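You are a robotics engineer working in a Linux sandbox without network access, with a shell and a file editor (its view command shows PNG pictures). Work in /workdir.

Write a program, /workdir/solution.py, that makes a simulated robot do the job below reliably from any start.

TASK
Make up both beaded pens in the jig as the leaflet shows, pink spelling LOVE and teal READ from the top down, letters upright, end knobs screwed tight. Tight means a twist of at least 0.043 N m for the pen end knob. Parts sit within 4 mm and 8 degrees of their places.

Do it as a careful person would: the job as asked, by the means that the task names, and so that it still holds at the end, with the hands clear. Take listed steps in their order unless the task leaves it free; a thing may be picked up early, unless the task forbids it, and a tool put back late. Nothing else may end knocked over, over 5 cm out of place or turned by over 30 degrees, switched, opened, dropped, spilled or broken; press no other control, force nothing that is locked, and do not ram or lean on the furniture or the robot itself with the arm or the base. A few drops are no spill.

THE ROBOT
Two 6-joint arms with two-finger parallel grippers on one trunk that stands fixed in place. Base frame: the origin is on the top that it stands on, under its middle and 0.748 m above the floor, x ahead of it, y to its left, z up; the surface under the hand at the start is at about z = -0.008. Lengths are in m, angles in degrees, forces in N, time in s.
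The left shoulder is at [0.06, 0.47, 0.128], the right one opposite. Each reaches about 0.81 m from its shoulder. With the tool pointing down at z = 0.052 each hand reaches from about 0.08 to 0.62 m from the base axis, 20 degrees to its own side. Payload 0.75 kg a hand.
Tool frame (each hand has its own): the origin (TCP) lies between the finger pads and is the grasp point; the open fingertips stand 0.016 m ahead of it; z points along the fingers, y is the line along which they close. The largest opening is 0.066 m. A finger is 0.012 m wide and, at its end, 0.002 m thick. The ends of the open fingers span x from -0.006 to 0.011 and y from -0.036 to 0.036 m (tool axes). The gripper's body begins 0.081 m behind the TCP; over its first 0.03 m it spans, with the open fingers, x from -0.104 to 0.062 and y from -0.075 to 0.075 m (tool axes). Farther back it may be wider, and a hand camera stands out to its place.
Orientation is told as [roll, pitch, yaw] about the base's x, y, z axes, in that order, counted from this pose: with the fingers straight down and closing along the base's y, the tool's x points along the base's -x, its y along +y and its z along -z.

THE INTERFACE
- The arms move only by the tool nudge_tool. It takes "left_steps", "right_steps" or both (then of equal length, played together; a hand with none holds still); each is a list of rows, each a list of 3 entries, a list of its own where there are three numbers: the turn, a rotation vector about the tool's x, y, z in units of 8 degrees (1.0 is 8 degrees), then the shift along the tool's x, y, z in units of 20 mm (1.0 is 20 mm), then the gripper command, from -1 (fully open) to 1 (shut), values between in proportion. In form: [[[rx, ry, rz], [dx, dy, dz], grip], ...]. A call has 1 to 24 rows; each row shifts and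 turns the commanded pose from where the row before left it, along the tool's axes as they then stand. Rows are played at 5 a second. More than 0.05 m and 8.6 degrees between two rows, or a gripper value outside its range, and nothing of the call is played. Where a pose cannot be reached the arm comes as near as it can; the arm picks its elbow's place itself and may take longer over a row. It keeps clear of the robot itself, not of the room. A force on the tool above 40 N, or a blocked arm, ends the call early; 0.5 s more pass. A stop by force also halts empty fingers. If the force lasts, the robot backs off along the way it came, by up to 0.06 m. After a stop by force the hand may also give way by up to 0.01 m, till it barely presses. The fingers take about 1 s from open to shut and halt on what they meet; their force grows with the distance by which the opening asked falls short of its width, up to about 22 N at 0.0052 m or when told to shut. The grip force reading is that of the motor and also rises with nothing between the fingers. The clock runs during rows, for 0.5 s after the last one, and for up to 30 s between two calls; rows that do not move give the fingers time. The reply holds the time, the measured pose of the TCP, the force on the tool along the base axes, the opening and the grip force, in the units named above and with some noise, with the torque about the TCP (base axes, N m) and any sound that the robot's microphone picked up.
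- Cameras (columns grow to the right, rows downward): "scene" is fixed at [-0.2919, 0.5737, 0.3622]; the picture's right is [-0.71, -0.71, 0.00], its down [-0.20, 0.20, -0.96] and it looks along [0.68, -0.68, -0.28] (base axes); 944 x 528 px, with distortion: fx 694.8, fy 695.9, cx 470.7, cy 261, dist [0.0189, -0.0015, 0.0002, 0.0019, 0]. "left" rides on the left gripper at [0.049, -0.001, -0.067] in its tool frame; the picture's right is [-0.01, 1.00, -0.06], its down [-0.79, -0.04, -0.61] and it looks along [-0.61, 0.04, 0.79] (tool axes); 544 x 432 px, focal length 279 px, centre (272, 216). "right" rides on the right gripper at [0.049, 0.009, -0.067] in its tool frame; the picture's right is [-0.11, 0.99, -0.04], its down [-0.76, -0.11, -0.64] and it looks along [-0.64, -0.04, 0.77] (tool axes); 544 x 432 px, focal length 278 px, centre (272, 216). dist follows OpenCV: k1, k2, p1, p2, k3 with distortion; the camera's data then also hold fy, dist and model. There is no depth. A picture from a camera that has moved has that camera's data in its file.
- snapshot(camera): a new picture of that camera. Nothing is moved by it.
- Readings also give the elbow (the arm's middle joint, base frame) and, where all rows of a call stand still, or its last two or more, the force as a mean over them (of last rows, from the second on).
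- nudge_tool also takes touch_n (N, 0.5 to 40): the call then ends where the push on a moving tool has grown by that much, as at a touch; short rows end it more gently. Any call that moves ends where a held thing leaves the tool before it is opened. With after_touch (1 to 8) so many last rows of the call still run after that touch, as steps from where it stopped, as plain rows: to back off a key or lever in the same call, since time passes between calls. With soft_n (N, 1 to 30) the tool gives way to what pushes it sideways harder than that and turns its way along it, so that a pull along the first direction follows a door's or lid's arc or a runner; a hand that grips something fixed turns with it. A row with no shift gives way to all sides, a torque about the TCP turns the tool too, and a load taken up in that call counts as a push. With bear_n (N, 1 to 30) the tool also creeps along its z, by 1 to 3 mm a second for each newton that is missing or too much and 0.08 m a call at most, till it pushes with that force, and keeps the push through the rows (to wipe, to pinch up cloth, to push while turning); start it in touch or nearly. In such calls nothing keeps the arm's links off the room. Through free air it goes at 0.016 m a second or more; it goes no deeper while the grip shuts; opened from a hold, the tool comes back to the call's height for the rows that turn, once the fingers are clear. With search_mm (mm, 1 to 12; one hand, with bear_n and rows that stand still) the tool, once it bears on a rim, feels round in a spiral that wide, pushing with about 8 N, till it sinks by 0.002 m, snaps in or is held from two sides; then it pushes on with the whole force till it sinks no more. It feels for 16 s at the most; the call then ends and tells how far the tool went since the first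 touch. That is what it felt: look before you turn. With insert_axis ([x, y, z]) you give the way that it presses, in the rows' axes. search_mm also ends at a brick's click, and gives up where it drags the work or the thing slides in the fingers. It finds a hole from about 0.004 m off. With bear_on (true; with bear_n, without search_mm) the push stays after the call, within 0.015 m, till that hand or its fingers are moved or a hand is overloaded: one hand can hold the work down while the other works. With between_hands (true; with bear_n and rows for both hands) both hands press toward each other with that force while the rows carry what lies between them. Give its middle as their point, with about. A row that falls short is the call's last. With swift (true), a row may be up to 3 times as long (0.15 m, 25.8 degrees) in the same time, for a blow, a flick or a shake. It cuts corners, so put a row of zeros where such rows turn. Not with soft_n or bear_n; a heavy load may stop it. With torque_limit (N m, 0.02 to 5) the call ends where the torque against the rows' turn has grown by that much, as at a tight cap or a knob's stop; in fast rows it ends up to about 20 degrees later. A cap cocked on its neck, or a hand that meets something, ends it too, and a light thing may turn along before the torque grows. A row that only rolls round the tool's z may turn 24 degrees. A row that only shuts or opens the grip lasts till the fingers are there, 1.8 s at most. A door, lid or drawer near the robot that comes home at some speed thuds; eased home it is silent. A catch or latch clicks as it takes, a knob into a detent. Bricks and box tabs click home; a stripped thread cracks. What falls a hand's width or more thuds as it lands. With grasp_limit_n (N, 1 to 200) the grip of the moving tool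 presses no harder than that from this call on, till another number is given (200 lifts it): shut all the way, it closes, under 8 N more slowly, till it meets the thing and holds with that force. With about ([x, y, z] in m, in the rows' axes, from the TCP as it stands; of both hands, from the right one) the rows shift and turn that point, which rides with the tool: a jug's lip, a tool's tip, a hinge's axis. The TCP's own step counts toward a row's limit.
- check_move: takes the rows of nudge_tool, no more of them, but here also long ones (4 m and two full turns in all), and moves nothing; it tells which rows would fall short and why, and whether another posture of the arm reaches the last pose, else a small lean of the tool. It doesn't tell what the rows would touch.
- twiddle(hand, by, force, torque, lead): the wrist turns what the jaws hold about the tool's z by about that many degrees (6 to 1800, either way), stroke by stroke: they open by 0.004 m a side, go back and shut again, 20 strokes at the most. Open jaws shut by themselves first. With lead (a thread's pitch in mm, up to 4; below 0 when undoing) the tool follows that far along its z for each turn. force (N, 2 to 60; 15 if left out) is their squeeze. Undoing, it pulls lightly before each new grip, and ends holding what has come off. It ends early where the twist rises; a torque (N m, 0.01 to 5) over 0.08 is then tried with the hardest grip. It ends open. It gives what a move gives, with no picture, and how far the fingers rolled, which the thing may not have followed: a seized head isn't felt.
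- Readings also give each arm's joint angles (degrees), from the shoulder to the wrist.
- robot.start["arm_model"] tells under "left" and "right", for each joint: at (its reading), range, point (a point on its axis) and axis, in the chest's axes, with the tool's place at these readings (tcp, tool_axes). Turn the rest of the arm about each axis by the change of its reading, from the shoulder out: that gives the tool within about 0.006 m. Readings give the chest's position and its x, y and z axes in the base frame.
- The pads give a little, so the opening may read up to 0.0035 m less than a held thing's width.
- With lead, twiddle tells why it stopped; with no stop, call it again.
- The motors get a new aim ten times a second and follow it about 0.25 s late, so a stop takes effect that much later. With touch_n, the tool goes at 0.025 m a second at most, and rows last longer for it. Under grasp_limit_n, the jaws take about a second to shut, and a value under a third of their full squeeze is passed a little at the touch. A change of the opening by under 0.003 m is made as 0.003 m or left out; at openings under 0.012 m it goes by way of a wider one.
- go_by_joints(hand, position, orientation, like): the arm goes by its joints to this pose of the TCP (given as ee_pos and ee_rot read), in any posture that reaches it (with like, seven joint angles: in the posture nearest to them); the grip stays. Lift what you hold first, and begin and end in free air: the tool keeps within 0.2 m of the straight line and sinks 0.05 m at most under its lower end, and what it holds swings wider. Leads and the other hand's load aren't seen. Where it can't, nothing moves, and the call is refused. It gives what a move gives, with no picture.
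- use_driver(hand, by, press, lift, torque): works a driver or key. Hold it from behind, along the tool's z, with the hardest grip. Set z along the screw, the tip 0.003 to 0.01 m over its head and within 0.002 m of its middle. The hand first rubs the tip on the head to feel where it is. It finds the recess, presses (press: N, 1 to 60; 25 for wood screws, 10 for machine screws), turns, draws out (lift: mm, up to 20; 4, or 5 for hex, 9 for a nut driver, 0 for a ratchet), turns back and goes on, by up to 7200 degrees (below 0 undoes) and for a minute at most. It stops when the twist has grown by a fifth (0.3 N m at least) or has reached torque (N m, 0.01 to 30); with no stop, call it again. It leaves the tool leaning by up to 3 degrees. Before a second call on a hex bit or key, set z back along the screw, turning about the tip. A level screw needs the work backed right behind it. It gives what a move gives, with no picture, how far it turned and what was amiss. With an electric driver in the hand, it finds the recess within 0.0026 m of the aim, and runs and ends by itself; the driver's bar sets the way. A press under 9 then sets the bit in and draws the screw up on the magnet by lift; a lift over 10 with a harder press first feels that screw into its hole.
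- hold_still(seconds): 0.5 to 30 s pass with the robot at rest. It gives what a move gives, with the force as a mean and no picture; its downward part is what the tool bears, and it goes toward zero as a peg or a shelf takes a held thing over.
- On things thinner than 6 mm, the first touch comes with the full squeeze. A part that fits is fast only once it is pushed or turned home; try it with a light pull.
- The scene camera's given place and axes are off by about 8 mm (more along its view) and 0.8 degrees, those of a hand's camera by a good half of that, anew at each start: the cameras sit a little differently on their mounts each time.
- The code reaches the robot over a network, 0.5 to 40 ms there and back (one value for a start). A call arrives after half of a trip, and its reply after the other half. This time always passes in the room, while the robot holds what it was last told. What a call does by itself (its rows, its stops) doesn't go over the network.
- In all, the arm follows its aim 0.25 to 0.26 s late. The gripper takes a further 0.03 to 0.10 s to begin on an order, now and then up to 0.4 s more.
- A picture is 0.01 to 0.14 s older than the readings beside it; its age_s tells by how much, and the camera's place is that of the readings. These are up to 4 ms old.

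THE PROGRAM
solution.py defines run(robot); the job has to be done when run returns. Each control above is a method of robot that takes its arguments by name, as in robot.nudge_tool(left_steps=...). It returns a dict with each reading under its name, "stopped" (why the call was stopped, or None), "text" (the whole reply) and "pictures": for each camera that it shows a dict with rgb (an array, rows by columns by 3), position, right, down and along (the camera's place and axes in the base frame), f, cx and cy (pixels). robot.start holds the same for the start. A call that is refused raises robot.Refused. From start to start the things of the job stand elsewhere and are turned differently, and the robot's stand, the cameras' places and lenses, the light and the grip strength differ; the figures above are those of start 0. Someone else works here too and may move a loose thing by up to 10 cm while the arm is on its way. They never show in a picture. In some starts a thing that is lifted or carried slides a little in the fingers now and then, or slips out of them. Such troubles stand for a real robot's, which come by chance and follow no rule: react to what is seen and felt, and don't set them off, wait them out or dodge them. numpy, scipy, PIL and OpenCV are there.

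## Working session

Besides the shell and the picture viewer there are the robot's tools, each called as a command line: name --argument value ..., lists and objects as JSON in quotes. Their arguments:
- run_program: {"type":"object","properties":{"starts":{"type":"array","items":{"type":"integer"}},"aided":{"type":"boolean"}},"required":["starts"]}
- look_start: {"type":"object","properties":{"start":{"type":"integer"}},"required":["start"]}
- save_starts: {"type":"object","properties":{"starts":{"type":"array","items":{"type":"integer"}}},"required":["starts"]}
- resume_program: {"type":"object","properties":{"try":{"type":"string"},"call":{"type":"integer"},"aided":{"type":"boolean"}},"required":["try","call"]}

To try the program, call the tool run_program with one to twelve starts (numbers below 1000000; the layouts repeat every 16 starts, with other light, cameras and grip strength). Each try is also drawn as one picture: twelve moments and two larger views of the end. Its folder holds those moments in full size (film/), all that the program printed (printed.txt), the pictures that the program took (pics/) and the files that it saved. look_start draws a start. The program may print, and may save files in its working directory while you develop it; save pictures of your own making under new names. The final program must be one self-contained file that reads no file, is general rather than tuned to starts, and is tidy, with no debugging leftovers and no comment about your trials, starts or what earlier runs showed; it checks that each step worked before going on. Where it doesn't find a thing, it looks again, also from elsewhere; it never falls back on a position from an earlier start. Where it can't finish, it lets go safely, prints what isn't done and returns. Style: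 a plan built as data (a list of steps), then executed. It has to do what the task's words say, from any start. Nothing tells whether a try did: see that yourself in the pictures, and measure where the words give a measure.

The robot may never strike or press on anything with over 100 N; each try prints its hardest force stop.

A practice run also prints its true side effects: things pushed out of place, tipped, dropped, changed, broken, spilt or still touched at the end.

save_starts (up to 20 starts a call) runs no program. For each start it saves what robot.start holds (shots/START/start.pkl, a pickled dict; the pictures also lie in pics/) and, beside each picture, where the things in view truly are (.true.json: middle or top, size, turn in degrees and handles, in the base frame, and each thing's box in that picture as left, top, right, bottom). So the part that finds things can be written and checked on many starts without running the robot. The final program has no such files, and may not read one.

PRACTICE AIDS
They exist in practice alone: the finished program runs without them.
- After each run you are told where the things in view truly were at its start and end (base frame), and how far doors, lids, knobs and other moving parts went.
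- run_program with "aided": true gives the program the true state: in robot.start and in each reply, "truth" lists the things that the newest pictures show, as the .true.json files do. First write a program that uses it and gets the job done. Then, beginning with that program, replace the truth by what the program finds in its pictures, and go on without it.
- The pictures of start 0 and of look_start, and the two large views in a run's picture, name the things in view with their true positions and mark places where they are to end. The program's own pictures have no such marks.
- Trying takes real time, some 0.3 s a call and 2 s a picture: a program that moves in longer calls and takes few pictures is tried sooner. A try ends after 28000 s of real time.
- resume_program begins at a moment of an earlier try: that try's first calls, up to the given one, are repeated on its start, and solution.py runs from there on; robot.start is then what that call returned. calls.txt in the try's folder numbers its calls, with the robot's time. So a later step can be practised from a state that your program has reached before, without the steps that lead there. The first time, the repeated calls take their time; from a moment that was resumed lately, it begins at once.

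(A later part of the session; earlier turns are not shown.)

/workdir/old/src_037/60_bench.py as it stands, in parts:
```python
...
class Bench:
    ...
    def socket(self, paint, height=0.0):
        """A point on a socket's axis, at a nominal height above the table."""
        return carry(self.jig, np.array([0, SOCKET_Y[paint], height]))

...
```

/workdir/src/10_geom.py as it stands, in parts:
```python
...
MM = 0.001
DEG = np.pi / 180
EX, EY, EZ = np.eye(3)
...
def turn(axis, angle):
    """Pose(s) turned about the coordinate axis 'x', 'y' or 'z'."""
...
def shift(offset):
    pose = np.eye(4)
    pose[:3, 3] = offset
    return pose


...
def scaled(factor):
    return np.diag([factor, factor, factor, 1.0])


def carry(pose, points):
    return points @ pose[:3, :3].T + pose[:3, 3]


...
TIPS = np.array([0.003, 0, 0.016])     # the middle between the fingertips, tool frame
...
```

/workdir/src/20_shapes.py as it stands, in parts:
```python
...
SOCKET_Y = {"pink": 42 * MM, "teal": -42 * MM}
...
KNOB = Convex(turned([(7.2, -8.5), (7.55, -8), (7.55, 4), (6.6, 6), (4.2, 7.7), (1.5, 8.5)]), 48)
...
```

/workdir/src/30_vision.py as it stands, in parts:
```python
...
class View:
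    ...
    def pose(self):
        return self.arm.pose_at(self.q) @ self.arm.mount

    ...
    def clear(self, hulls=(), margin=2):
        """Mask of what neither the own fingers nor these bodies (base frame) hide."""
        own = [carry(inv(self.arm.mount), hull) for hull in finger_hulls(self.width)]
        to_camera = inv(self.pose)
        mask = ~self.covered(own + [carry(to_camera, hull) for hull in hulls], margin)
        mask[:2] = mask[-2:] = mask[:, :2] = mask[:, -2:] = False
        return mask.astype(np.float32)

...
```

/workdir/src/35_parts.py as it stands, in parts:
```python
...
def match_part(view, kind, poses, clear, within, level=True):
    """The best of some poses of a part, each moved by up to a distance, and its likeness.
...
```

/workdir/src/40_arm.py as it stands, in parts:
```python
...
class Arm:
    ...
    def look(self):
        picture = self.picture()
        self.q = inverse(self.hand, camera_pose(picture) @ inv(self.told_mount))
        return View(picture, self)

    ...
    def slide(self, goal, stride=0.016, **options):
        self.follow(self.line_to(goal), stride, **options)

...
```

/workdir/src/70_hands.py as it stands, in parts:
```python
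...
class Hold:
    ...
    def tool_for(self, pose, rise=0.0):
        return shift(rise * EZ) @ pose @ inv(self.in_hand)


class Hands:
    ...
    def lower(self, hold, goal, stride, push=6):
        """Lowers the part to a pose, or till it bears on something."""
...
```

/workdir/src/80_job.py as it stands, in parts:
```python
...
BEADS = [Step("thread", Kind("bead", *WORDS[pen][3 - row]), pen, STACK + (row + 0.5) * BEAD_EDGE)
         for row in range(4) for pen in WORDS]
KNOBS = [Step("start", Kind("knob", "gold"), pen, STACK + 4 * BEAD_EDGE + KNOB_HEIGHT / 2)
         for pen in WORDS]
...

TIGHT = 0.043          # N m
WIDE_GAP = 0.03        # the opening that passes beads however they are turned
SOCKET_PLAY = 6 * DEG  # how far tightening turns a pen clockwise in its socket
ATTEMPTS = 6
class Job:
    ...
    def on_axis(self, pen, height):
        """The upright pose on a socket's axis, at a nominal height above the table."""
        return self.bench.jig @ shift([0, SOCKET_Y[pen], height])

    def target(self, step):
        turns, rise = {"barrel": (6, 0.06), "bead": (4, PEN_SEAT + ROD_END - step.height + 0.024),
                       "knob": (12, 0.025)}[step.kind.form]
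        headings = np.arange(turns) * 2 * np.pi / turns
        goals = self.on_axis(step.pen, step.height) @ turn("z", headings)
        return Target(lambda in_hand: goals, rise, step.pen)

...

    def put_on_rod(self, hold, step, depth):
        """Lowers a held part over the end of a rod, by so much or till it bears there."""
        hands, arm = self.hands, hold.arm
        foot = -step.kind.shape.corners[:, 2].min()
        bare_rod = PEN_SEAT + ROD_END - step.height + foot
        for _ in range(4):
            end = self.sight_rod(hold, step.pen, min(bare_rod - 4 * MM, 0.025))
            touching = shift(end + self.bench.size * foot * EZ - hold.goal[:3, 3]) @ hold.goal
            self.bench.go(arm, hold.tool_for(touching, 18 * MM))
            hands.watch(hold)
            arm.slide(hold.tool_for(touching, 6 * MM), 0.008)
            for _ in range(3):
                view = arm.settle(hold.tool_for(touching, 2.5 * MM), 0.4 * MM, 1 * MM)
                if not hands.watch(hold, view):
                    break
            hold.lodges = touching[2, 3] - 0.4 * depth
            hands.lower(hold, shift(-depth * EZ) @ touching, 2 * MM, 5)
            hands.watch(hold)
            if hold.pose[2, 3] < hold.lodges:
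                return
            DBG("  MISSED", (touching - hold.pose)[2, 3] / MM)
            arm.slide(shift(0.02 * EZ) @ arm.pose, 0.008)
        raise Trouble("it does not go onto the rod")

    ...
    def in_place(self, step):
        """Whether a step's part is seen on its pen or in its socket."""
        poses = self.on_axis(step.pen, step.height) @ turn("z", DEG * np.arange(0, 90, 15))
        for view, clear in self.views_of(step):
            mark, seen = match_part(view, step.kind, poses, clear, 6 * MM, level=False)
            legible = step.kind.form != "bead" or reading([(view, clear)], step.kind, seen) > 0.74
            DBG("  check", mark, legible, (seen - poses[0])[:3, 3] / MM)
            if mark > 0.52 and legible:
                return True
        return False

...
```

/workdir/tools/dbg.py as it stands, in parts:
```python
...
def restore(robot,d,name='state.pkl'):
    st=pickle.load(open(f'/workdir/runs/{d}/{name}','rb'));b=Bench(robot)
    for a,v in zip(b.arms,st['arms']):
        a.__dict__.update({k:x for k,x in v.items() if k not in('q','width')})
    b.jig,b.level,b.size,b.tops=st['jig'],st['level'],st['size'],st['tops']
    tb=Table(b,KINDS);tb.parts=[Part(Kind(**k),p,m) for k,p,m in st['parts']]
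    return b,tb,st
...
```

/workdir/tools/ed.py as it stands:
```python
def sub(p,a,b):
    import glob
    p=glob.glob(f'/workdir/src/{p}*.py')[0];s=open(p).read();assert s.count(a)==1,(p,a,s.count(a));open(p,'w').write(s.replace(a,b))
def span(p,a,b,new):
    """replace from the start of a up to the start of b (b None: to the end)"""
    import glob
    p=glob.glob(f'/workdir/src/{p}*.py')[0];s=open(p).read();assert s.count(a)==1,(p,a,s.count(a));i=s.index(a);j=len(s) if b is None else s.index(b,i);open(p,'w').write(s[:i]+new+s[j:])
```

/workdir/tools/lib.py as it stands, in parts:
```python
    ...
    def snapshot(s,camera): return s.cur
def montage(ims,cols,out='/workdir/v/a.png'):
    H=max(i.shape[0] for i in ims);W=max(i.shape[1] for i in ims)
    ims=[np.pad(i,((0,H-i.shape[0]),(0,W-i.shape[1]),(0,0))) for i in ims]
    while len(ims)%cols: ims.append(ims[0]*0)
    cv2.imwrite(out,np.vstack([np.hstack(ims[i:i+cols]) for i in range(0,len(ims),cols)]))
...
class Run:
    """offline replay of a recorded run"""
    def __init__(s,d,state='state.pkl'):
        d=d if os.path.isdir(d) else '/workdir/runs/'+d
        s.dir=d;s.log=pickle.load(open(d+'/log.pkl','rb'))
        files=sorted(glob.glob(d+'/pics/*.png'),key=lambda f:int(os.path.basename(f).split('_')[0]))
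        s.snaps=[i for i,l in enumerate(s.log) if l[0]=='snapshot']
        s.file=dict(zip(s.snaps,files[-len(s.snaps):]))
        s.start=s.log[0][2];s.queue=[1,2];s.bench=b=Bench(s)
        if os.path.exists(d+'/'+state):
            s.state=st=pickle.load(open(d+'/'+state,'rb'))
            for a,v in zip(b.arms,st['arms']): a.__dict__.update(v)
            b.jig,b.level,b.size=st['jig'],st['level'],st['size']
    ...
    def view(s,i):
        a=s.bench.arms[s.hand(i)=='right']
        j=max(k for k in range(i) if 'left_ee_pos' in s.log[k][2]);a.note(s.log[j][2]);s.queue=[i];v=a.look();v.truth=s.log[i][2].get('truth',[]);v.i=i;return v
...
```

```bash
cd /workdir && cat > tools/p.py <<'E'
# usage: p.py cols scale run from to [step] -> montage of pics by file number (no log needed)
import sys,glob,os,cv2,numpy as np
cols=int(sys.argv[1]);sc=float(sys.argv[2]);d='/workdir/runs/'+sys.argv[3].replace('_','_start');a,b=map(int,sys.argv[4:6]);st=int(sys.argv[6]) if len(sys.argv)>6 else 1
num=lambda f:int(os.path.basename(f).split('_')[0])
T={int(l.split()[0]):l.split()[1] for l in open(d+'/calls.txt') if l.split() and l.split()[0].isdigit()}
ims=[]
for f in [f for f in sorted(glob.glob(d+'/pics/*.png'),key=num) if a<=num(f)<=b][::st]:
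    im=cv2.imread(f)[::-1,::-1].copy();im=cv2.resize(im,None,fx=sc,fy=sc,interpolation=cv2.INTER_CUBIC if sc>1 else cv2.INTER_AREA)
    cv2.putText(im,f'{os.path.basename(f)[:-4]} {T.get(num(f))}',(3,14),0,.45,(255,255,0),1);ims.append(im)
while len(ims)%cols: ims.append(ims[0]*0)
cv2.imwrite('/workdir/v/a.png',np.vstack([np.hstack(ims[i:i+cols]) for i in range(0,len(ims),cols)]));print(len(ims))
E
awk '$2>1230 && $2<1480 {printf "%s:%s%s ", $1, int($2), substr($4,1,1)}' runs/038_start107/calls.txt
```

```text
904:1230n 905:1230s 906:1232n 907:1232s 908:1233n 909:1233s 910:1234n 911:1234s 912:1235n 913:1235s 914:1236n 915:1236s 916:1237n 917:1238n 918:1239n 919:1241n 920:1242n 921:1243n 922:1243s 923:1247n 924:1248n 925:1250n 926:1255n 927:1256n 928:1256s 929:1259n 930:1259s 931:1263n 932:1263s 933:1269n 934:1269s 935:1275n 936:1276n 937:1276s 938:1279n 939:1279s 940:1282n 941:1282s 942:1287n 943:1287s 944:1292n 945:1292s 946:1298n 947:1299n 948:1299s 949:1305n 950:1306n 951:1306s 952:1310n 953:1310s 954:1312n 955:1316n 956:1316s 957:1317n 958:1317s 959:1317s 960:1318n 961:1318s 962:1319n 963:1320s 964:1321n 965:1321s 966:1322n 967:1324n 968:1325n 969:1325s 970:1330n 971:1331n 972:1331s 973:1333n 974:1333s 975:1335n 976:1335s 977:1337n 978:1337s 979:1338n 980:1338s 981:1340n 982:1340s 983:1341n 984:1341s 985:1342n 986:1342s 987:1343n 988:1343s 989:1344n 990:1344s 991:1345n 992:1345s 993:1346n 994:1346s 995:1348n 996:1348s 997:1349n 998:1350n 999:1351n 1000:1352n 1001:1353n 1002:1353s 1003:1358n 1004:1359n 1005:1361n 1006:1366n 1007:1368n 1008:1368s 1009:1370n 1010:1370s 1011:1375n 1012:1375s 1013:1380n 1014:1380s 1015:1386n 1016:1387n 1017:1387s 1018:1391n 1019:1391s 1020:1394n 1021:1394s 1022:1398n 1023:1398s 1024:1404n 1025:1404s 1026:1409n 1027:1410n 1028:1411s 1029:1415n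 1030:1416n 1031:1416s 1032:1419n 1033:1419s 1034:1422n 1035:1422s 1036:1425n 1037:1425s 1038:1428n 1039:1428s 1040:1431n 1041:1431s 1042:1433n 1043:1439n 1044:1440n 1045:1440s 1046:1444n 1047:1444s 1048:1447n 1049:1447s 1050:1450n 1051:1450s 1052:1453n 1053:1453s 1054:1456n 1055:1456s 1056:1459n 1057:1460n 1058:1466n 1059:1467n 1060:1467s 1061:1471n 1062:1471s 1063:1474n 1064:1477n 1065:1477s 1066:1478n 1067:1478s 1068:1479n 1069:1479s 1070:1479s 
```

```bash
cd /workdir && python tools/p.py 5 0.55 038_107 968 1025
```

```text
25
```

View /workdir/v/a.png

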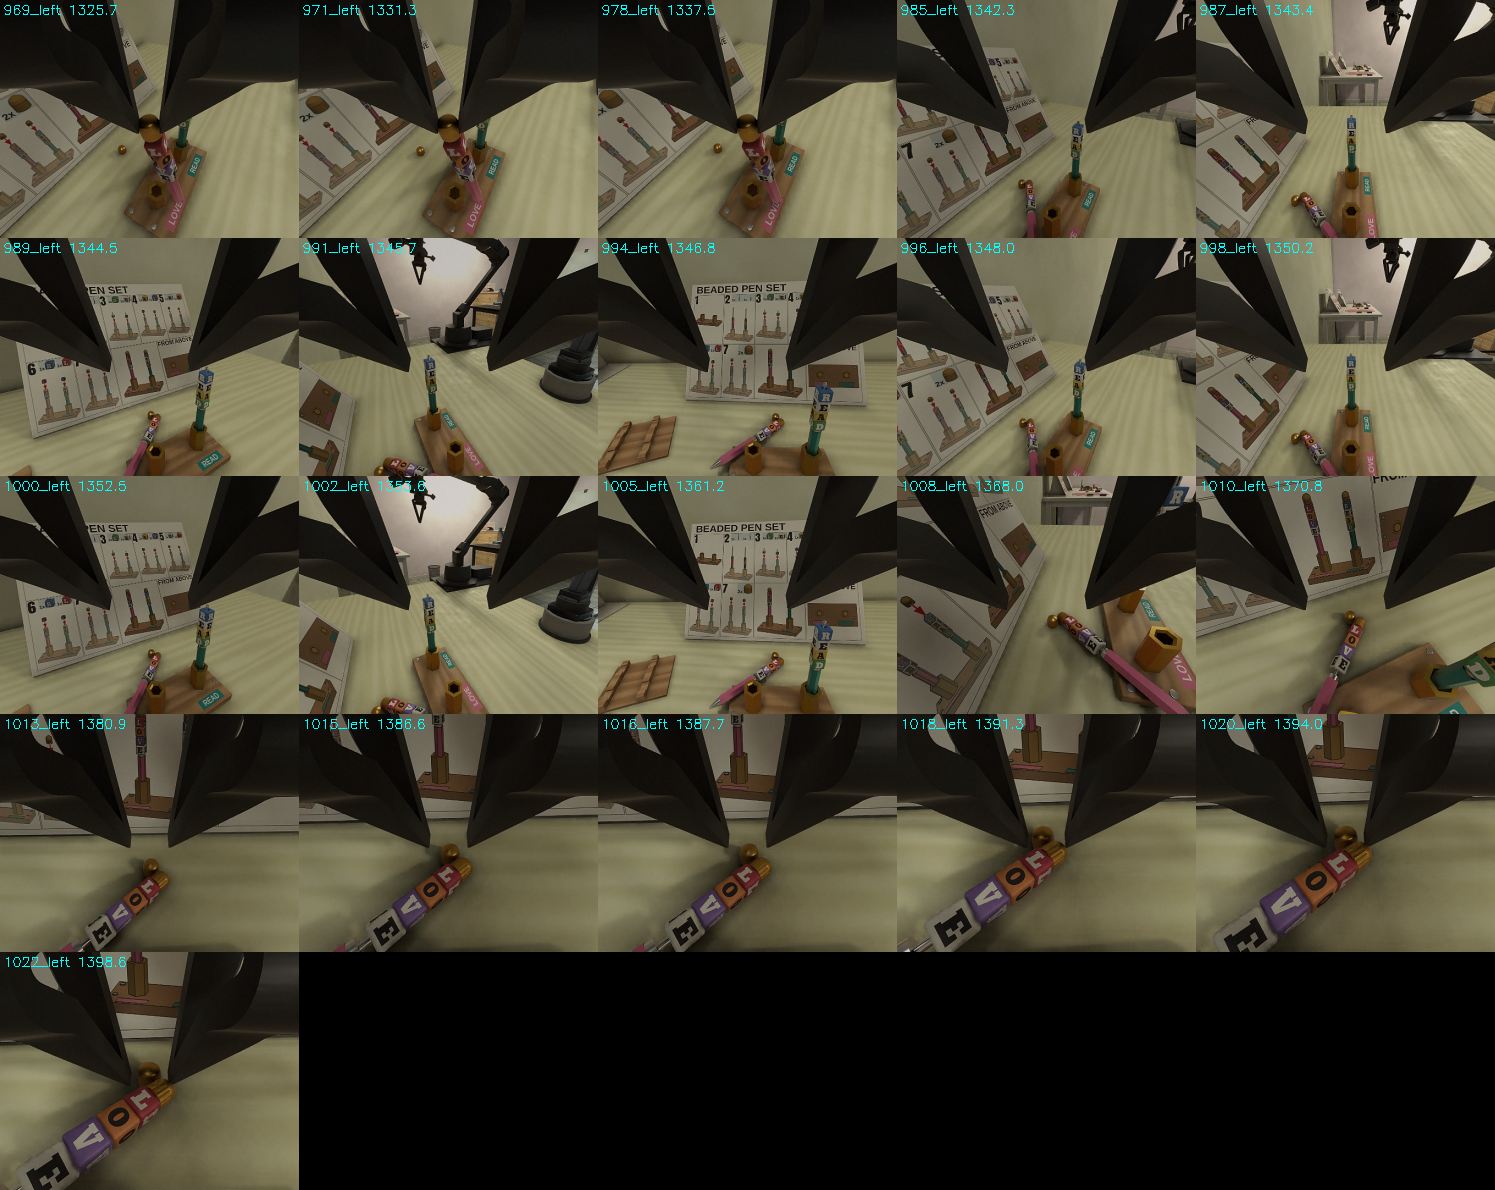

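```bash
cd /workdir && python tools/p.py 7 0.42 038_107 860 968
```

```text
42
```

View /workdir/v/a.png

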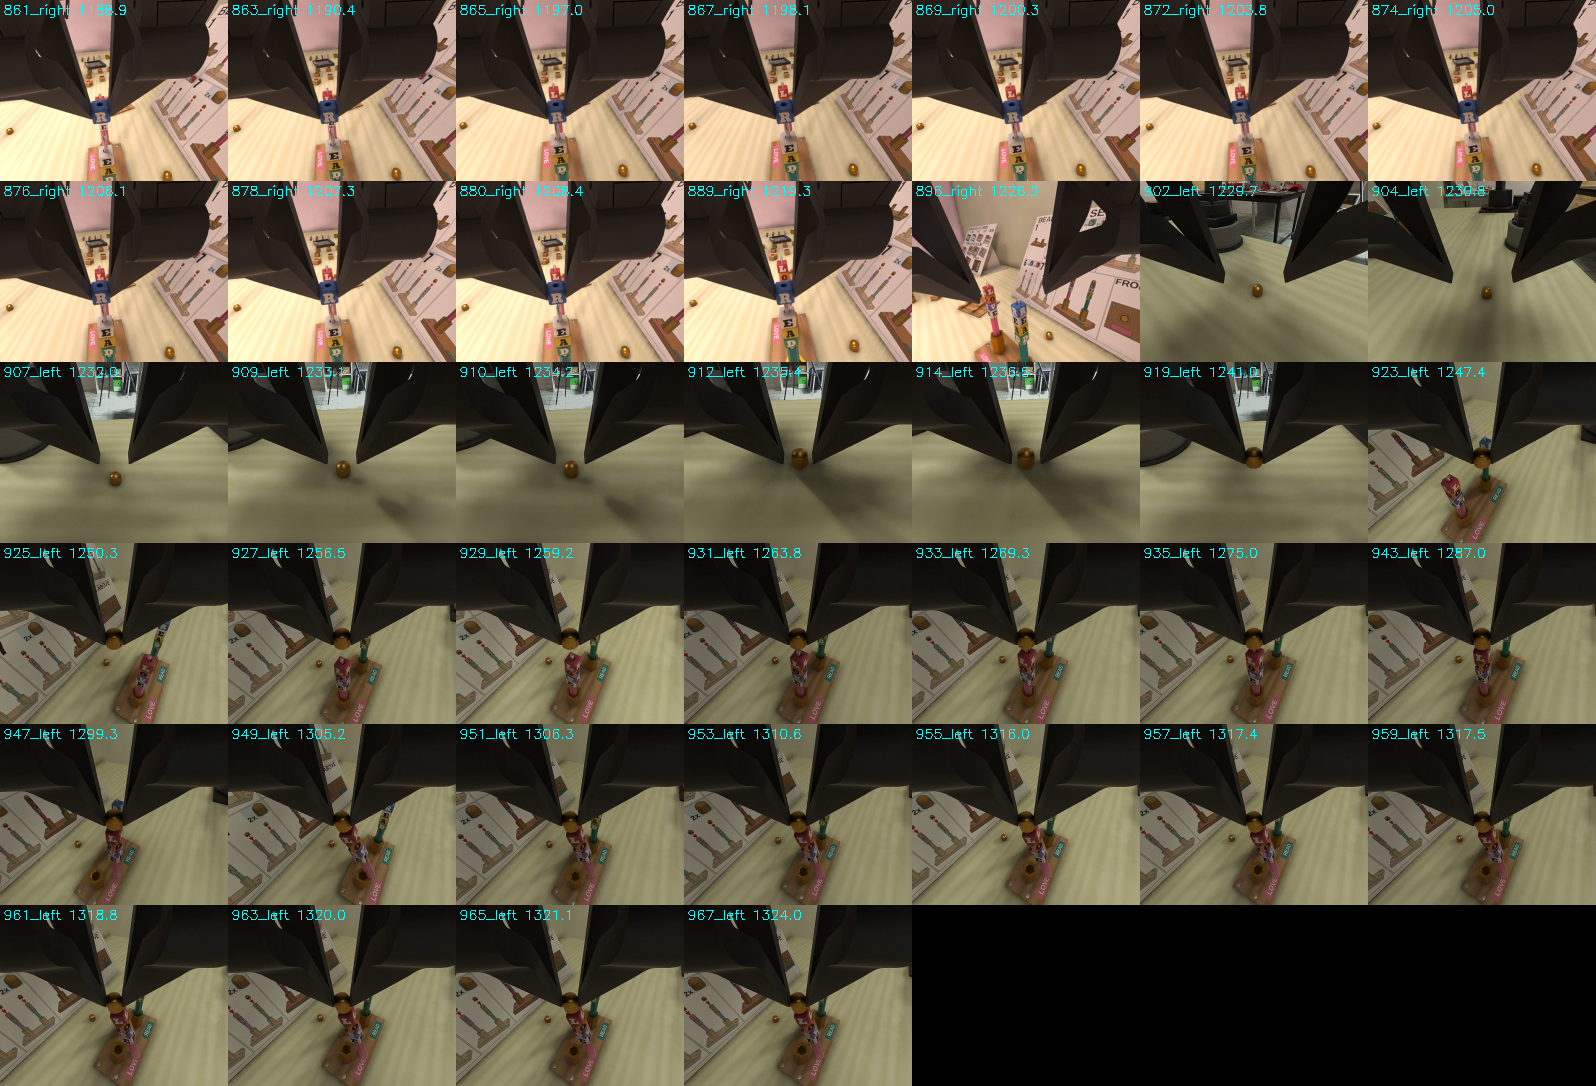

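```bash
cd /workdir && python - <<'E'
import glob,re
out=[]
for f in sorted(glob.glob('runs/03[0-7]_*/dbg.txt')):
    step='';rod=''
    for l in open(f):
        if 'STEP' in l: step=l
        if '  rod' in l: rod=l.split('rod')[1].strip()
        if 'start the' in step and '  lower' in l:
            tr=l.split()[2:]
            if 7.0<float(tr[0].split('/')[0])<10.5: out.append((6-float(tr[-1].split('/')[0]),f[5:16],' '.join(tr[-4:]),len(tr),rod))
        if 'MISSED' in l: print(f,step.strip(),l.strip())
out.sort()
print(len(out),[round(o[0],1) for o in out])
for o in out[:12]+out[-4:]: print(round(o[0],1),*o[1:])
E
awk '$2>1180 && $2<1400 {printf "%s%s ", $1, substr($4,1,1)}' runs/038_start107/calls.txt | cut -c1-200; python - <<'E'
import glob,os
d='/workdir/runs/038_start107'
num=lambda f:int(os.path.basename(f).split('_')[0])
files=sorted(glob.glob(d+'/pics/*.png'),key=num)
snaps=[int(l.split()[0]) for l in open(d+'/calls.txt') if 'snapshot' in l]
print([(c,num(f)) for c,f in zip(snaps,files[-len(snaps):]) if 895<num(f)<950])
E
```

```text
runs/030_start3/dbg.txt #221 STEP 12 thread the white E bead (pink pen) #277   MISSED -0.639
runs/030_start4/dbg.txt #758 STEP 20 start the gold knob (pink pen) #812   MISSED 1.555
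runs/030_start8/dbg.txt #1116 STEP 22 start the gold knob (teal pen) #1178   MISSED 0.647
runs/034_start10/dbg.txt #673 STEP 20 start the gold knob (pink pen) #732   MISSED 1.347
runs/034_start10/dbg.txt #673 STEP 20 start the gold knob (pink pen) #764   MISSED 1.325
runs/034_start3/dbg.txt #202 STEP 12 thread the white E bead (pink pen) #268   MISSED -0.649
runs/034_start9/dbg.txt #748 STEP 20 start the gold knob (pink pen) #817   MISSED 1.026
runs/035_start31/dbg.txt #186 STEP 12 thread the white E bead (pink pen) #252   MISSED -1.157
54 [1.1, 1.1, 1.4, 1.5, 1.8, 2.4, 2.4, 2.5, 2.6, 2.6, 2.6, 2.8, 2.8, 2.9, 2.9, 3.1, 3.1, 3.2, 3.2, 3.3, 3.4, 3.4, 3.5, 3.5, 3.6, 3.6, 3.6, 3.7, 3.7, 3.9, 4.1, 4.2, 4.2, 4.2, 4.3, 4.3, 4.3, 4.4, 4.5, 4.5, 4.5, 4.7, 4.7, 4.7, 4.7, 4.7, 4.8, 4.8, 5.0, 5.0, 5.0, 5.1, 5.6, 6.9]
1.1 030_start8/ 6.7/0.4/2 5.1/0.7/4 5.1/0.7/4 4.9/0.9/5 7 [0.4 -0.3 -0.2] 0.596
1.1 034_start9/ 4.9/0.8/2 5.0/0.5/2 4.9/0.9/4 4.9/0.4/5 8 [-0.2 0.2 0.2] 0.616
1.4 034_start10 4.4/1.9/2 4.7/0.7/2 4.7/0.9/3 4.6/2.1/7 7 [0.3 -0.1 0.2] 0.55
1.5 034_start10 4.6/1.1/3 4.7/0.6/2 4.6/1.4/4 4.5/0.5/5 8 [0.1 -0.7 0.2] 0.564
1.8 030_start4/ 4.2/0.7/4 4.2/0.4/4 4.2/0.4/5 4.2/0.1/7 8 [-0.3 -0.3 0.9] 0.594
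2.4 034_start3/ 8.0/0.4/2 4.8/0.8/2 4.0/0.6/2 3.6/1.6/11 5 [0.3 0.2 -0.9] 0.54
2.4 037_start39 3.7/0.3/-0 3.7/0.3/2 3.6/1.3/3 3.6/0.9/5 7 [-0.5 -0.1 -0.6] 0.592
2.5 030_start11 3.5/0.4/2 3.5/0.7/2 3.5/0.3/3 3.5/0.5/5 8 [-0.1 1. 0.3] 0.557
2.6 034_start6/ 3.2/0.8/4 3.3/0.7/4 3.2/0.8/3 3.4/1.3/6 10 [0.1 0.4 -0.3] 0.557
2.6 037_start35 3.4/0.6/0 3.4/0.8/2 3.4/0.7/4 3.4/0.8/5 8 [0.6 -0.2 -0.4] 0.577
2.6 037_start40 3.2/0.8/-1 3.1/0.6/3 3.5/0.8/3 3.4/1.0/6 9 [-0.3 0. -0.2] 0.509
2.8 030_start14 3.4/0.2/4 3.4/0.6/5 3.2/0.5/4 3.2/0.5/6 9 [0.5 -0.1 -0.6] 0.47
5.0 037_start48 1.1/1.0/4 1.3/1.4/1 1.1/0.6/5 1.0/0.9/6 9 [0.1 0.2 0.3] 0.637
5.1 035_start17 1.2/0.4/0 1.0/0.3/3 0.9/0.3/4 0.9/0.3/5 9 [-0.7 0.4 1.] 0.528
5.6 034_start5/ 6.1/0.3/-0 4.3/0.4/2 2.6/0.6/1 0.4/0.3/1 6 [0.2 1. 1.3] 0.527
6.9 030_start4/ 3.5/0.9/-1 0.8/1.6/-0 0.9/1.7/-1 -0.9/0.7/-1 6 [-3.1 -4. 0.9] 0.583
851n 852s 853n 854s 855s 856n 857s 858n 859s 860n 861n 862n 863s 864n 865n 866n 867s 868n 869s 870n 871s 872n 873s 874n 875s 876n 877s 878n 879s 880n 881n 882n 883n 884n 885n 886n 887s 888n 889n 890n 
[(841, 896), (847, 902), (849, 904), (852, 907), (854, 909), (855, 910), (857, 912), (859, 914), (863, 919), (867, 923), (869, 925), (871, 927), (873, 929), (875, 931), (877, 933), (879, 935), (887, 943), (891, 947), (893, 949)]
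```

```bash
cd /workdir && cat tools/lib.py; ls tools | tr '\n' ' '; sed -n 1,30p $(ls -t tools/t[0-9]*.py | head -1)
```

```text
import glob,pickle,time,sys,os
exec(''.join(open(f).read() for f in sorted(glob.glob('/workdir/src/[0-9]*.py'))))
np.set_printoptions(suppress=True,linewidth=200)
class Fake:
    def __init__(s,L): s.start=L[0];s.cur=L[0]
    def snapshot(s,camera): return s.cur
def montage(ims,cols,out='/workdir/v/a.png'):
    H=max(i.shape[0] for i in ims);W=max(i.shape[1] for i in ims)
    ims=[np.pad(i,((0,H-i.shape[0]),(0,W-i.shape[1]),(0,0))) for i in ims]
    while len(ims)%cols: ims.append(ims[0]*0)
    cv2.imwrite(out,np.vstack([np.hstack(ims[i:i+cols]) for i in range(0,len(ims),cols)]))
def _f(a):
    if isinstance(a,(float,np.floating)): return f'{a:.3f}'.rstrip('0')
    if isinstance(a,np.ndarray): return '['+' '.join(_f(x) for x in a.ravel().astype(float))+']'
    if isinstance(a,(list,tuple)): return '('+' '.join(_f(x) for x in a)+')'
    return str(a)
def DBG(*a): print(*[_f(x) for x in a])
class Run:
    """offline replay of a recorded run"""
    def __init__(s,d,state='state.pkl'):
        d=d if os.path.isdir(d) else '/workdir/runs/'+d
        s.dir=d;s.log=pickle.load(open(d+'/log.pkl','rb'))
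        files=sorted(glob.glob(d+'/pics/*.png'),key=lambda f:int(os.path.basename(f).split('_')[0]))
        s.snaps=[i for i,l in enumerate(s.log) if l[0]=='snapshot']
        s.file=dict(zip(s.snaps,files[-len(s.snaps):]))
        s.start=s.log[0][2];s.queue=[1,2];s.bench=b=Bench(s)
        if os.path.exists(d+'/'+state):
            s.state=st=pickle.load(open(d+'/'+state,'rb'))
            for a,v in zip(b.arms,st['arms']): a.__dict__.update(v)
            b.jig,b.level,b.size=st['jig'],st['level'],st['size']
    def snapshot(s,camera):
        i=s.queue.pop(0);p=dict(s.log[i][2]['pictures'][camera]);p['rgb']=cv2.imread(s.file[i])[...,::-1].copy()
        return {'pictures':{camera:p}}
    def hand(s,i): return s.log[i][1]['camera']
    def view(s,i):
        a=s.bench.arms[s.hand(i)=='right']
        j=max(k for k in range(i) if 'left_ee_pos' in s.log[k][2]);a.note(s.log[j][2]);s.queue=[i];v=a.look();v.truth=s.log[i][2].get('truth',[]);v.i=i;return v
def draw(v,items=(),scale=1,box=None):
    """items: (shape, base pose) ; returns bgr image turned upright"""
    im=np.clip(v.rgb[...,::-1],0,255).astype(np.uint8)
    x0,y0=0,0
    if box is not None:
        c,r=box;x0,y0=int(c[0]-r),int(c[1]-r);im=np.pad(im,((400,400),(400,400),(0,0)))[max(y0+400,0):max(y0+400,0)+2*r,max(x0+400,0):max(x0+400,0)+2*r]
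    im=cv2.resize(im,None,fx=scale,fy=scale,interpolation=cv2.INTER_CUBIC)
    for sh,P in items:
        if isinstance(sh,np.ndarray): px=v.pixels(carry(P,sh.reshape(-1,3)))
        else:
            C=inv(v.pose)@P;pts,_,_,w=sh.outline(inv(C)[:3,3]);px=v.project(carry(C,pts[w>0]))
        for p in px:
            u,w=np.round((p-[x0,y0]+.5)*scale-.5).astype(int)
            if 0<=u<im.shape[1]-1 and 0<=w<im.shape[0]-1: im[w:w+1+(scale>1),u:u+1+(scale>1)]=(0,255,0)
    return im[::-1,::-1].copy()
LET=dict(red='L',orange='O',purple='V',white='E',blue='R',yellow='A',green='D')
def kind_of(t):
    c=t['name'].split()[0]
    return Kind('knob','gold') if 'knob' in t['name'] else Kind('bead',c,LET[c]) if 'bead' in t['name'] else Kind('barrel',c) if 'barrel' in t['name'] else None
KINDS=[Kind('barrel','pink'),Kind('barrel','teal')]+[Kind('bead',c,l) for c,l in LET.items()]+[Kind('bead','white','E')]+[Kind('knob','gold')]*2
def layout(s):
    jig,T=pickle.load(open('/workdir/tools/layouts.pkl','rb'))[s]
    if s==14: jig[:2]=.37,-.11
    if s==4: jig[3]=-.11
    b=Bench(Fake([pickle.load(open(f'/workdir/shots/{s}/start.pkl','rb'))]));b.jig,b.level,b.size=jig_pose(jig),jig[2],jig[4]
    tb=Table(b,KINDS);rest=[t for t in T if 'rest' in t['name']][0]
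    for t in T:
        k=kind_of(t)
        if not k: continue
        if k.form=='barrel':
            h=wrap(rest['yaw']+90,180)-90;P=lying(k,t['centre'],h*DEG,90*DEG,b.level+.011,b.size)@shift(-.0265*EZ)
        else: P=lying(k,t['centre'],t['yaw']*DEG,0,b.level,b.size)
        tb.parts.append(Part(k,P,1))
    return b,tb
def load_state(d,name='state.pkl'):
    R=Run(d,name);b=R.bench;st=R.state;b.tops=st['tops'];tb=Table(b,KINDS);tb.parts=[Part(Kind(**k),p,m) for k,p,m in st['parts']]
    b.open_places=st.get('open_places',b.open_places)
    return R,b,tb
def why(b,tb,part,n=8):
    rows=[]
    for arm,(tool,rank) in itertools.product(b.arms,grasps(part,False)):
        way=[tool,tool@shift(-.025*EZ),tool@shift(-.05*EZ),shift(.01*EZ)@tool];q=np.array([arm.joints_for(p) for p in way])
        jr=min(map(joint_room,q))/DEG;r0=b.room(arm,q,-2*MM,None,GAP)/MM;r1=b.room(arm,q,-2*MM,tb.things(but=part),GAP)/MM
        rows.append((min(jr-1,r1.min()-2),arm.hand,round(heading_of(-tool[:,0])/DEG),rank,jr,r0,r1))
    for r in sorted(rows,key=lambda r:-r[0])[:n]: DBG(*r)
a1.py a2.py build.py c1.py dbg.py drawlay.py ed.py ev.py ev2.py ev3.py f1.py fin.py g.sh hue.py hue2.py j.py j1.py j2.py j3.py kn.py ky.py kz.py lay.py layouts.pkl lib.py m.py mkcrops.py mklay.py p.py recal.py s.py t1.py t10.py t11.py t12.py t13.py t14.py t15.py t16.py t17.py t18.py t19.py t2.py t20.py t21.py t22.py t23.py t24.py t25.py t26.py t27.py t3.py t30.py t31.py t32.py t33.py t4.py t5.py t6.py t7.py t8.py t9.py tq.py tr.py # map of where a dropped part can be seen and recovered (pens standing)
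exec(open('/workdir/tools/lib.py').read())
DBG=lambda *a:0
Table.bare=lambda s,p,sc:True
s=int(sys.argv[1]);form=sys.argv[2];fine=len(sys.argv)>3
b,tb=layout(s);J=Job.__new__(Job);J.bench,J.table=b,tb;H=J.hands=Hands(b,tb);b.tops=dict.fromkeys(SOCKET_Y,PEN_TOP)
st={'bead':BEADS[3],'knob':KNOBS[0],'barrel':BARRELS[1]}[form];rng=np.random.default_rng(0);t0=time.time()
if form=='barrel': b.tops['teal']=SOCKET_TOP
def go(arm,pose,opening=None): arm.q=arm.joints_for(pose);arm.width=arm.opening=opening or arm.opening
b.go=go
for a in b.arms: a.look=(lambda a:lambda:View(a.picture(),a))(a)
sc=[[tb.scene(v) for a in b.arms for v in b.sweep(a,aside)] for aside in ((0,0),(.04,.07),(-.04,-.08))]
j=b.jig[:3,3];print('jig',j)
xs=j[0]+np.arange(.12,-.081,-.02) if fine else np.arange(.56,-.05,-.06);ys=j[1]+np.arange(.14,-.141,-.02) if fine else np.arange(.64,-.65,-.08)
for x in xs:
    row=''
    for y in ys:
        p=np.array([x,y,0]);P=lying(st.kind,p,rng.uniform(0,6.3),90*DEG,tb.level_under(p),b.size);part=Part(st.kind,P,1);tb.parts=[part];b.open_places=[np.zeros(3)]
        if b.jig_gap(part.balls()[0]).min()<.0065 or np.hypot(x,y)<.05 or np.hypot(x-.06,abs(y)-.47)<.08: row+=' ## ';continue
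        seen=[bool(showing(k,st.kind,P)) for k in sc];c=' ' if seen[0] or P[2,3]>b.level+.015 else ',' if any(seen) else '?'
        if not any(True for _ in tb.outlooks(part.place)): row+=c+'V  ';continue
        b.open_places.append(part.place);T=J.target(st);h=H.choose(part,T)
        if h and h.strain<EASY: row+=c+'.  ';continue
        h2=H.choose_relay(part,T,h.strain-5 if h else np.inf)
        row+=c+((('R' if h2.target.rough else 'r')+f'{min(h2.strain,99):<2.0f}') if h2 else f'd{min(h.strain,99):<2.0f}' if h else 'X  ')
    print(f'{x:5.2f}',row,flush=True)
print(time.time()-t0)
```

```bash
cd /workdir && cat > tools/t34.py <<'E'
exec(open('/workdir/tools/lib.py').read())
import re
for f in sorted(glob.glob('runs/03[0457]_*/dbg.txt')):
    d=f.split('/')[1];step='';R=None;row=[]
    for l in open(f):
        if 'STEP' in l: step=l;R=None
        if 'start the' not in step: continue
        kind='stay' if '  rod' in l else 'follow' if '  lower' in l and 7.0<float(l.split()[2].split('/')[0])<10.5 else None
        if not kind: continue
        n=int(step.split()[2]);pen=re.search(r'\((\w+) pen',step)[1]
        if R is None:
            try: R=Run(d,f's{n}.pkl')
            except Exception as e: break
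        b=R.bench;c=int(l.split()[0][1:]);v=R.view(min(i for i in R.snaps if i>c));a=v.arm
        K=shift(carry(a.pose,TIPS)+2*MM*EZ)@scaled(b.size);clear=v.clear([carry(K,KNOB.corners)])
        out=[]
        for top in [s for s in BEADS if s.pen==pen][:1:-1]:
            poses=b.jig@shift([0,SOCKET_Y[pen],top.height])@turn('z',DEG*np.arange(0,90,15))
            o=0 if kind=='stay' else -.02
            out+=[match_part(v,top.kind,shift((o+r)*EZ)@poses,clear,3*MM,level=False)[0] for r in (0,.02)]
        lean=np.arcsin(-a.pose[2,0])/DEG
        row.append(f'{kind[0]}{lean:.0f}: '+' '.join(f'{100*x:.0f}' for x in out))
    if row: print(d,' | '.join(row))
E
python tools/t34.py
```

```text
030_start11 s15: 78 11 27 2 | f16: 21 78 35 30 | s28: 74 28 75 20
030_start14 s35: 77 15 39 6 | f38: 19 78 3 46 | s14: 72 27 49 26 | f16: 39 81 57 63
030_start4 s12: 78 23 50 21 | f11: 40 84 43 36 | s13: 69 19 14 16 | f12: 38 47 36 16 | f19: 0 0 0 0 | s14: 69 39 53 34 | f12: 31 79 47 54
030_start7 s17: 76 8 20 3 | f18: 25 81 27 24 | s26: 72 34 79 17 | f28: 9 83 31 80
030_start8 s16: 78 19 27 10 | f16: 23 81 29 37 | s28: 76 30 75 34 | f27: 7 86 31 72 | s28: 77 31 76 37
034_start0 s15: 76 8 27 2 | f16: 15 76 27 31 | s36: 77 20 75 24 | f36: 8 84 37 76
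034_start10 s36: 78 12 46 1 | f37: 15 76 2 56 | s35: 79 11 47 1 | f37: 15 77 2 54 | s36: 79 9 45 4 | f36: 23 78 4 56
034_start12 s14: 78 19 32 10 | f12: 31 77 27 30 | s25: 73 33 76 18 | f27: 10 80 33 77
034_start2 s26: 79 26 27 10 | s44: 79 22 51 23
034_start3 s16: 78 17 34 13 | f15: 23 78 30 38 | s28: 75 29 76 16 | f29: 20 82 39 71
034_start5 s14: 79 21 44 18 | f13: 34 82 30 38 | s14: 70 37 63 42 | f15: 20 75 56 68
034_start6 s14: 79 19 36 14 | f16: 24 84 29 28 | s26: 76 34 65 34 | f28: 9 83 38 73
034_start9 s28: 82 29 39 14 | f30: 21 88 26 54 | s27: 81 25 39 15 | f26: 24 87 28 47 | s38: 80 29 73 22 | f40: 9 86 36 78
035_start17 s15: 77 12 29 20 | f16: 26 84 33 27 | s17: 75 39 58 35 | f18: 37 89 48 66
035_start20 s15: 78 19 34 13 | f15: 22 79 26 32 | s15: 69 35 53 33 | f15: 23 71 25 69
035_start21 s16: 79 17 37 19 | f17: 26 83 31 30 | s16: 72 24 62 41 | f15: 23 74 45 65
035_start26 s37: 82 8 45 -1 | f38: 20 80 5 60 | s12: 69 41 55 28 | f13: 46 78 44 63
035_start27 s17: 78 8 36 10 | f16: 20 83 29 33 | s14: 69 13 62 21 | f15: 15 81 41 63
035_start29 s15: 76 15 33 8 | s37: 79 15 80 17 | f36: 12 83 35 77
035_start31 s16: 81 18 33 16 | f16: 19 84 27 29 | s36: 76 25 79 33 | f38: 9 83 38 82
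037_start35 s15: 80 17 29 20 | f14: 24 72 28 30 | s28: 76 33 77 21
037_start37 s16: 76 21 44 18 | f17: 35 83 29 35 | s17: 69 34 59 38 | f15: 22 78 46 69
037_start39 s14: 79 9 37 8 | f13: 22 85 26 34 | s27: 77 34 74 26 | f26: 9 82 35 78
037_start40 s28: 76 14 34 13 | f29: 19 80 25 43 | s27: 73 31 76 29 | f26: 27 81 36 80
037_start44 s15: 79 10 31 6 | s26: 76 31 74 24 | f25: 9 81 35 74
037_start45 s13: 80 25 38 10 | f15: 29 85 33 32 | s39: 76 21 75 26 | f37: 8 77 41 78
037_start46 s37: 82 15 53 8 | f35: 12 82 10 60 | s16: 75 42 53 31 | f14: 35 83 44 61
037_start48 s14: 79 12 33 11 | f15: 25 84 28 30 | s27: 74 32 75 27 | f26: 9 81 32 75
```

```bash
cd /workdir && sed -i 's/else -.02$/else -.012/; s/clear,3\*MM,level=False)\[0\] for r in (0,.02)/clear,2*MM,level=False)[0] for r in (0,.012)/; s/\[:1:-1\]/[:2:-1]/' tools/t34.py && python tools/t34.py | cut -d' ' -f2- | tr '\n' '|' ; python - <<'E'
exec(open('/workdir/tools/ed.py').read())
sub('80','''            hold.lodges = touching[2, 3] - 0.4 * depth
''','''            hold.lodges = touching[2, 3] - 1 * MM
''')
sub('80','''            if hold.pose[2, 3] < hold.lodges:
                return
''','''            sunk = touching[2, 3] - hold.pose[2, 3]
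            if sunk > SUNK or (step in KNOBS and self.has_caught(hold, step.pen)):
                return
''')
sub('80','''TIGHT = 0.043          # N m
''','''TIGHT = 0.043          # N m
SUNK = 2.8 * MM        # a part that comes this far below a rod's end is surely on the rod
''')
sub('80','''    def put_on_rod(self, hold, step, depth):
''','''    def has_caught(self, hold, pen):
        """Tries a knob with a light pull; a pen that comes up with it is set back in its socket."""
        arm, resting = hold.arm, hold.pose
        hold.lodges = np.inf
        arm.slide(hold.tool_for(resting, 12 * MM), 0.004)
        view = arm.look()
        clear = view.clear([carry(hold.pose, KNOB.corners)])
        top = [bead for bead in BEADS if bead.pen == pen][-1]
        down, up = (match_part(view, top.kind, shift(rise * EZ) @ self.ways_to_sit(top), clear,
                               2 * MM, level=False)[0] for rise in (0, (hold.pose - resting)[2, 3]))
        DBG("  pull", (hold.pose - resting)[:3, 3] / MM, down, up)
        if down > up + 0.1:
            hold.lodges = -np.inf
            return False
        self.hands.lower(hold, shift(-1 * MM * EZ) @ resting, 3 * MM, 5)
        return True

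    def put_on_rod(self, hold, step, depth):
''')
sub('80','''        poses = self.on_axis(step.pen, step.height) @ turn("z", DEG * np.arange(0, 90, 15))
''','''        poses = self.ways_to_sit(step)
''')
sub('80','''    def target(self, step):
''','''    def ways_to_sit(self, step):
        return self.on_axis(step.pen, step.height) @ turn("z", DEG * np.arange(0, 90, 15))

    def target(self, step):
''')
E
python tools/p.py 8 0.36 038_100 230 420 2
```

```text
s15: 78 11 | f16: 31 78 | s28: 74 31|s35: 77 19 | f38: 14 78 | s14: 72 20 | f16: 50 81|s12: 78 29 | f11: 59 84 | s13: 59 26 | f12: 63 38 | f19: 0 0 | s14: 69 30 | f12: 29 79|s17: 76 14 | f18: 26 81 | s26: 72 31 | f28: 12 83|s16: 78 19 | f16: 19 81 | s28: 76 27 | f27: 10 86 | s28: 77 27|s15: 76 18 | f16: 15 76 | s36: 77 31 | f36: 26 84|s36: 78 15 | f37: 24 76 | s35: 79 15 | f37: 27 77 | s36: 79 12 | f36: 28 78|s14: 78 18 | f12: 28 77 | s25: 73 34 | f27: 12 80|s26: 79 20 | s44: 79 30|s16: 78 16 | f15: 15 78 | s28: 75 32 | f29: 16 82|s14: 79 24 | f13: 27 82 | s14: 70 33 | f15: 23 75|s14: 79 31 | f16: 31 84 | s26: 76 30 | f28: 16 83|s28: 82 22 | f30: 21 87 | s27: 81 19 | f26: 17 87 | s38: 80 29 | f40: 9 86|s15: 77 25 | f16: 27 84 | s17: 75 23 | f18: 37 89|s15: 78 22 | f15: 19 79 | s15: 69 28 | f15: 27 71|s16: 79 20 | f17: 28 83 | s16: 72 25 | f15: 33 74|s37: 82 11 | f38: 31 80 | s12: 69 40 | f13: 41 78|s17: 78 15 | f16: 27 83 | s14: 69 13 | f15: 18 81|s15: 76 13 | s37: 79 28 | f36: 2 83|s16: 81 27 | f16: 27 84 | s36: 76 29 | f38: 13 83|s15: 80 30 | f14: 20 72 | s28: 76 29|s16: 76 25 | f17: 37 83 | s17: 69 38 | f15: 16 78|s14: 79 21 | f13: 29 85 | s27: 77 32 | f26: 13 82|s28: 76 12 | f29: 11 80 | s27: 73 29 | f26: 27 81|s15: 79 13 | s26: 76 32 | f25: 13 81|s13: 80 30 | f15: 25 85 | s39: 76 31 | f37: 15 71|s37: 82 28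 | f35: 28 82 | s16: 75 33 | f14: 34 83|s14: 79 17 | f15: 20 84 | s27: 74 32 | f26: 15 81|32
```

View /workdir/v/a.png

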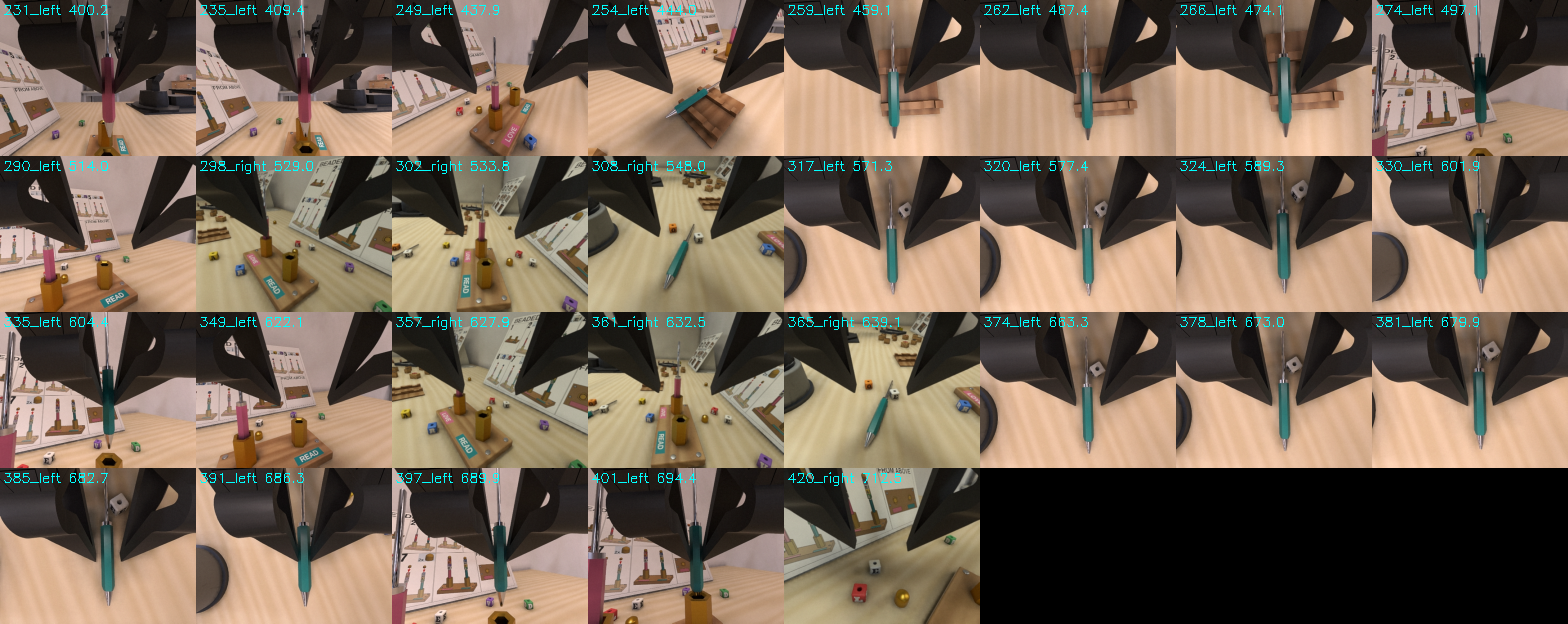

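```bash
cd /workdir && ls runs/038_start100/pics | grep png | sort -n | awk -F_ '$1>264 && $1<292 || $1>326 && $1<350 || $1>388 && $1<404' | tr '\n' ' '; cat runs/038_start100/pics/274_left.json | head -c 600; python - <<'E'
import cv2,numpy as np,glob
ims=[]
for n in (274,335,395,397):
    f=glob.glob(f'runs/038_start100/pics/{n}_*.png')
    if f:
        im=cv2.imread(f[0])[::-1,::-1];ims.append(cv2.resize(im[100:400,240:360],None,fx=3,fy=3,interpolation=cv2.INTER_CUBIC));print(n,im[300,295:310:3])
cv2.imwrite('v/a.png',np.hstack(ims))
E
```

```text
266_left.png 271_left.png 274_left.png 277_left.png 290_left.png 330_left.png 333_left.png 335_left.png 339_left.png 349_left.png 391_left.png 395_left.png 397_left.png 399_left.png 401_left.png {"position": [0.2867, -0.1074, 0.1223], "right": [0.5011, 0.8651, -0.0233], "down": [-0.0003, 0.0271, 0.9996], "along": [0.8654, -0.5009, 0.0139], "f": 260.5, "cx": 272.0, "cy": 216.0, "age_s": 0.02}274 [[52 59 29]
 [50 58 27]
 [48 54 25]
 [67 72 34]
 [64 68 32]]
335 [[55 66 32]
 [56 64 33]
 [57 65 31]
 [81 87 43]
 [77 85 41]]
395 [[58 65 36]
 [62 69 39]
 [64 70 37]
 [63 68 37]
 [67 71 39]]
397 [[64 72 40]
 [69 74 41]
 [73 79 44]
 [74 79 44]
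 [73 80 43]]
```

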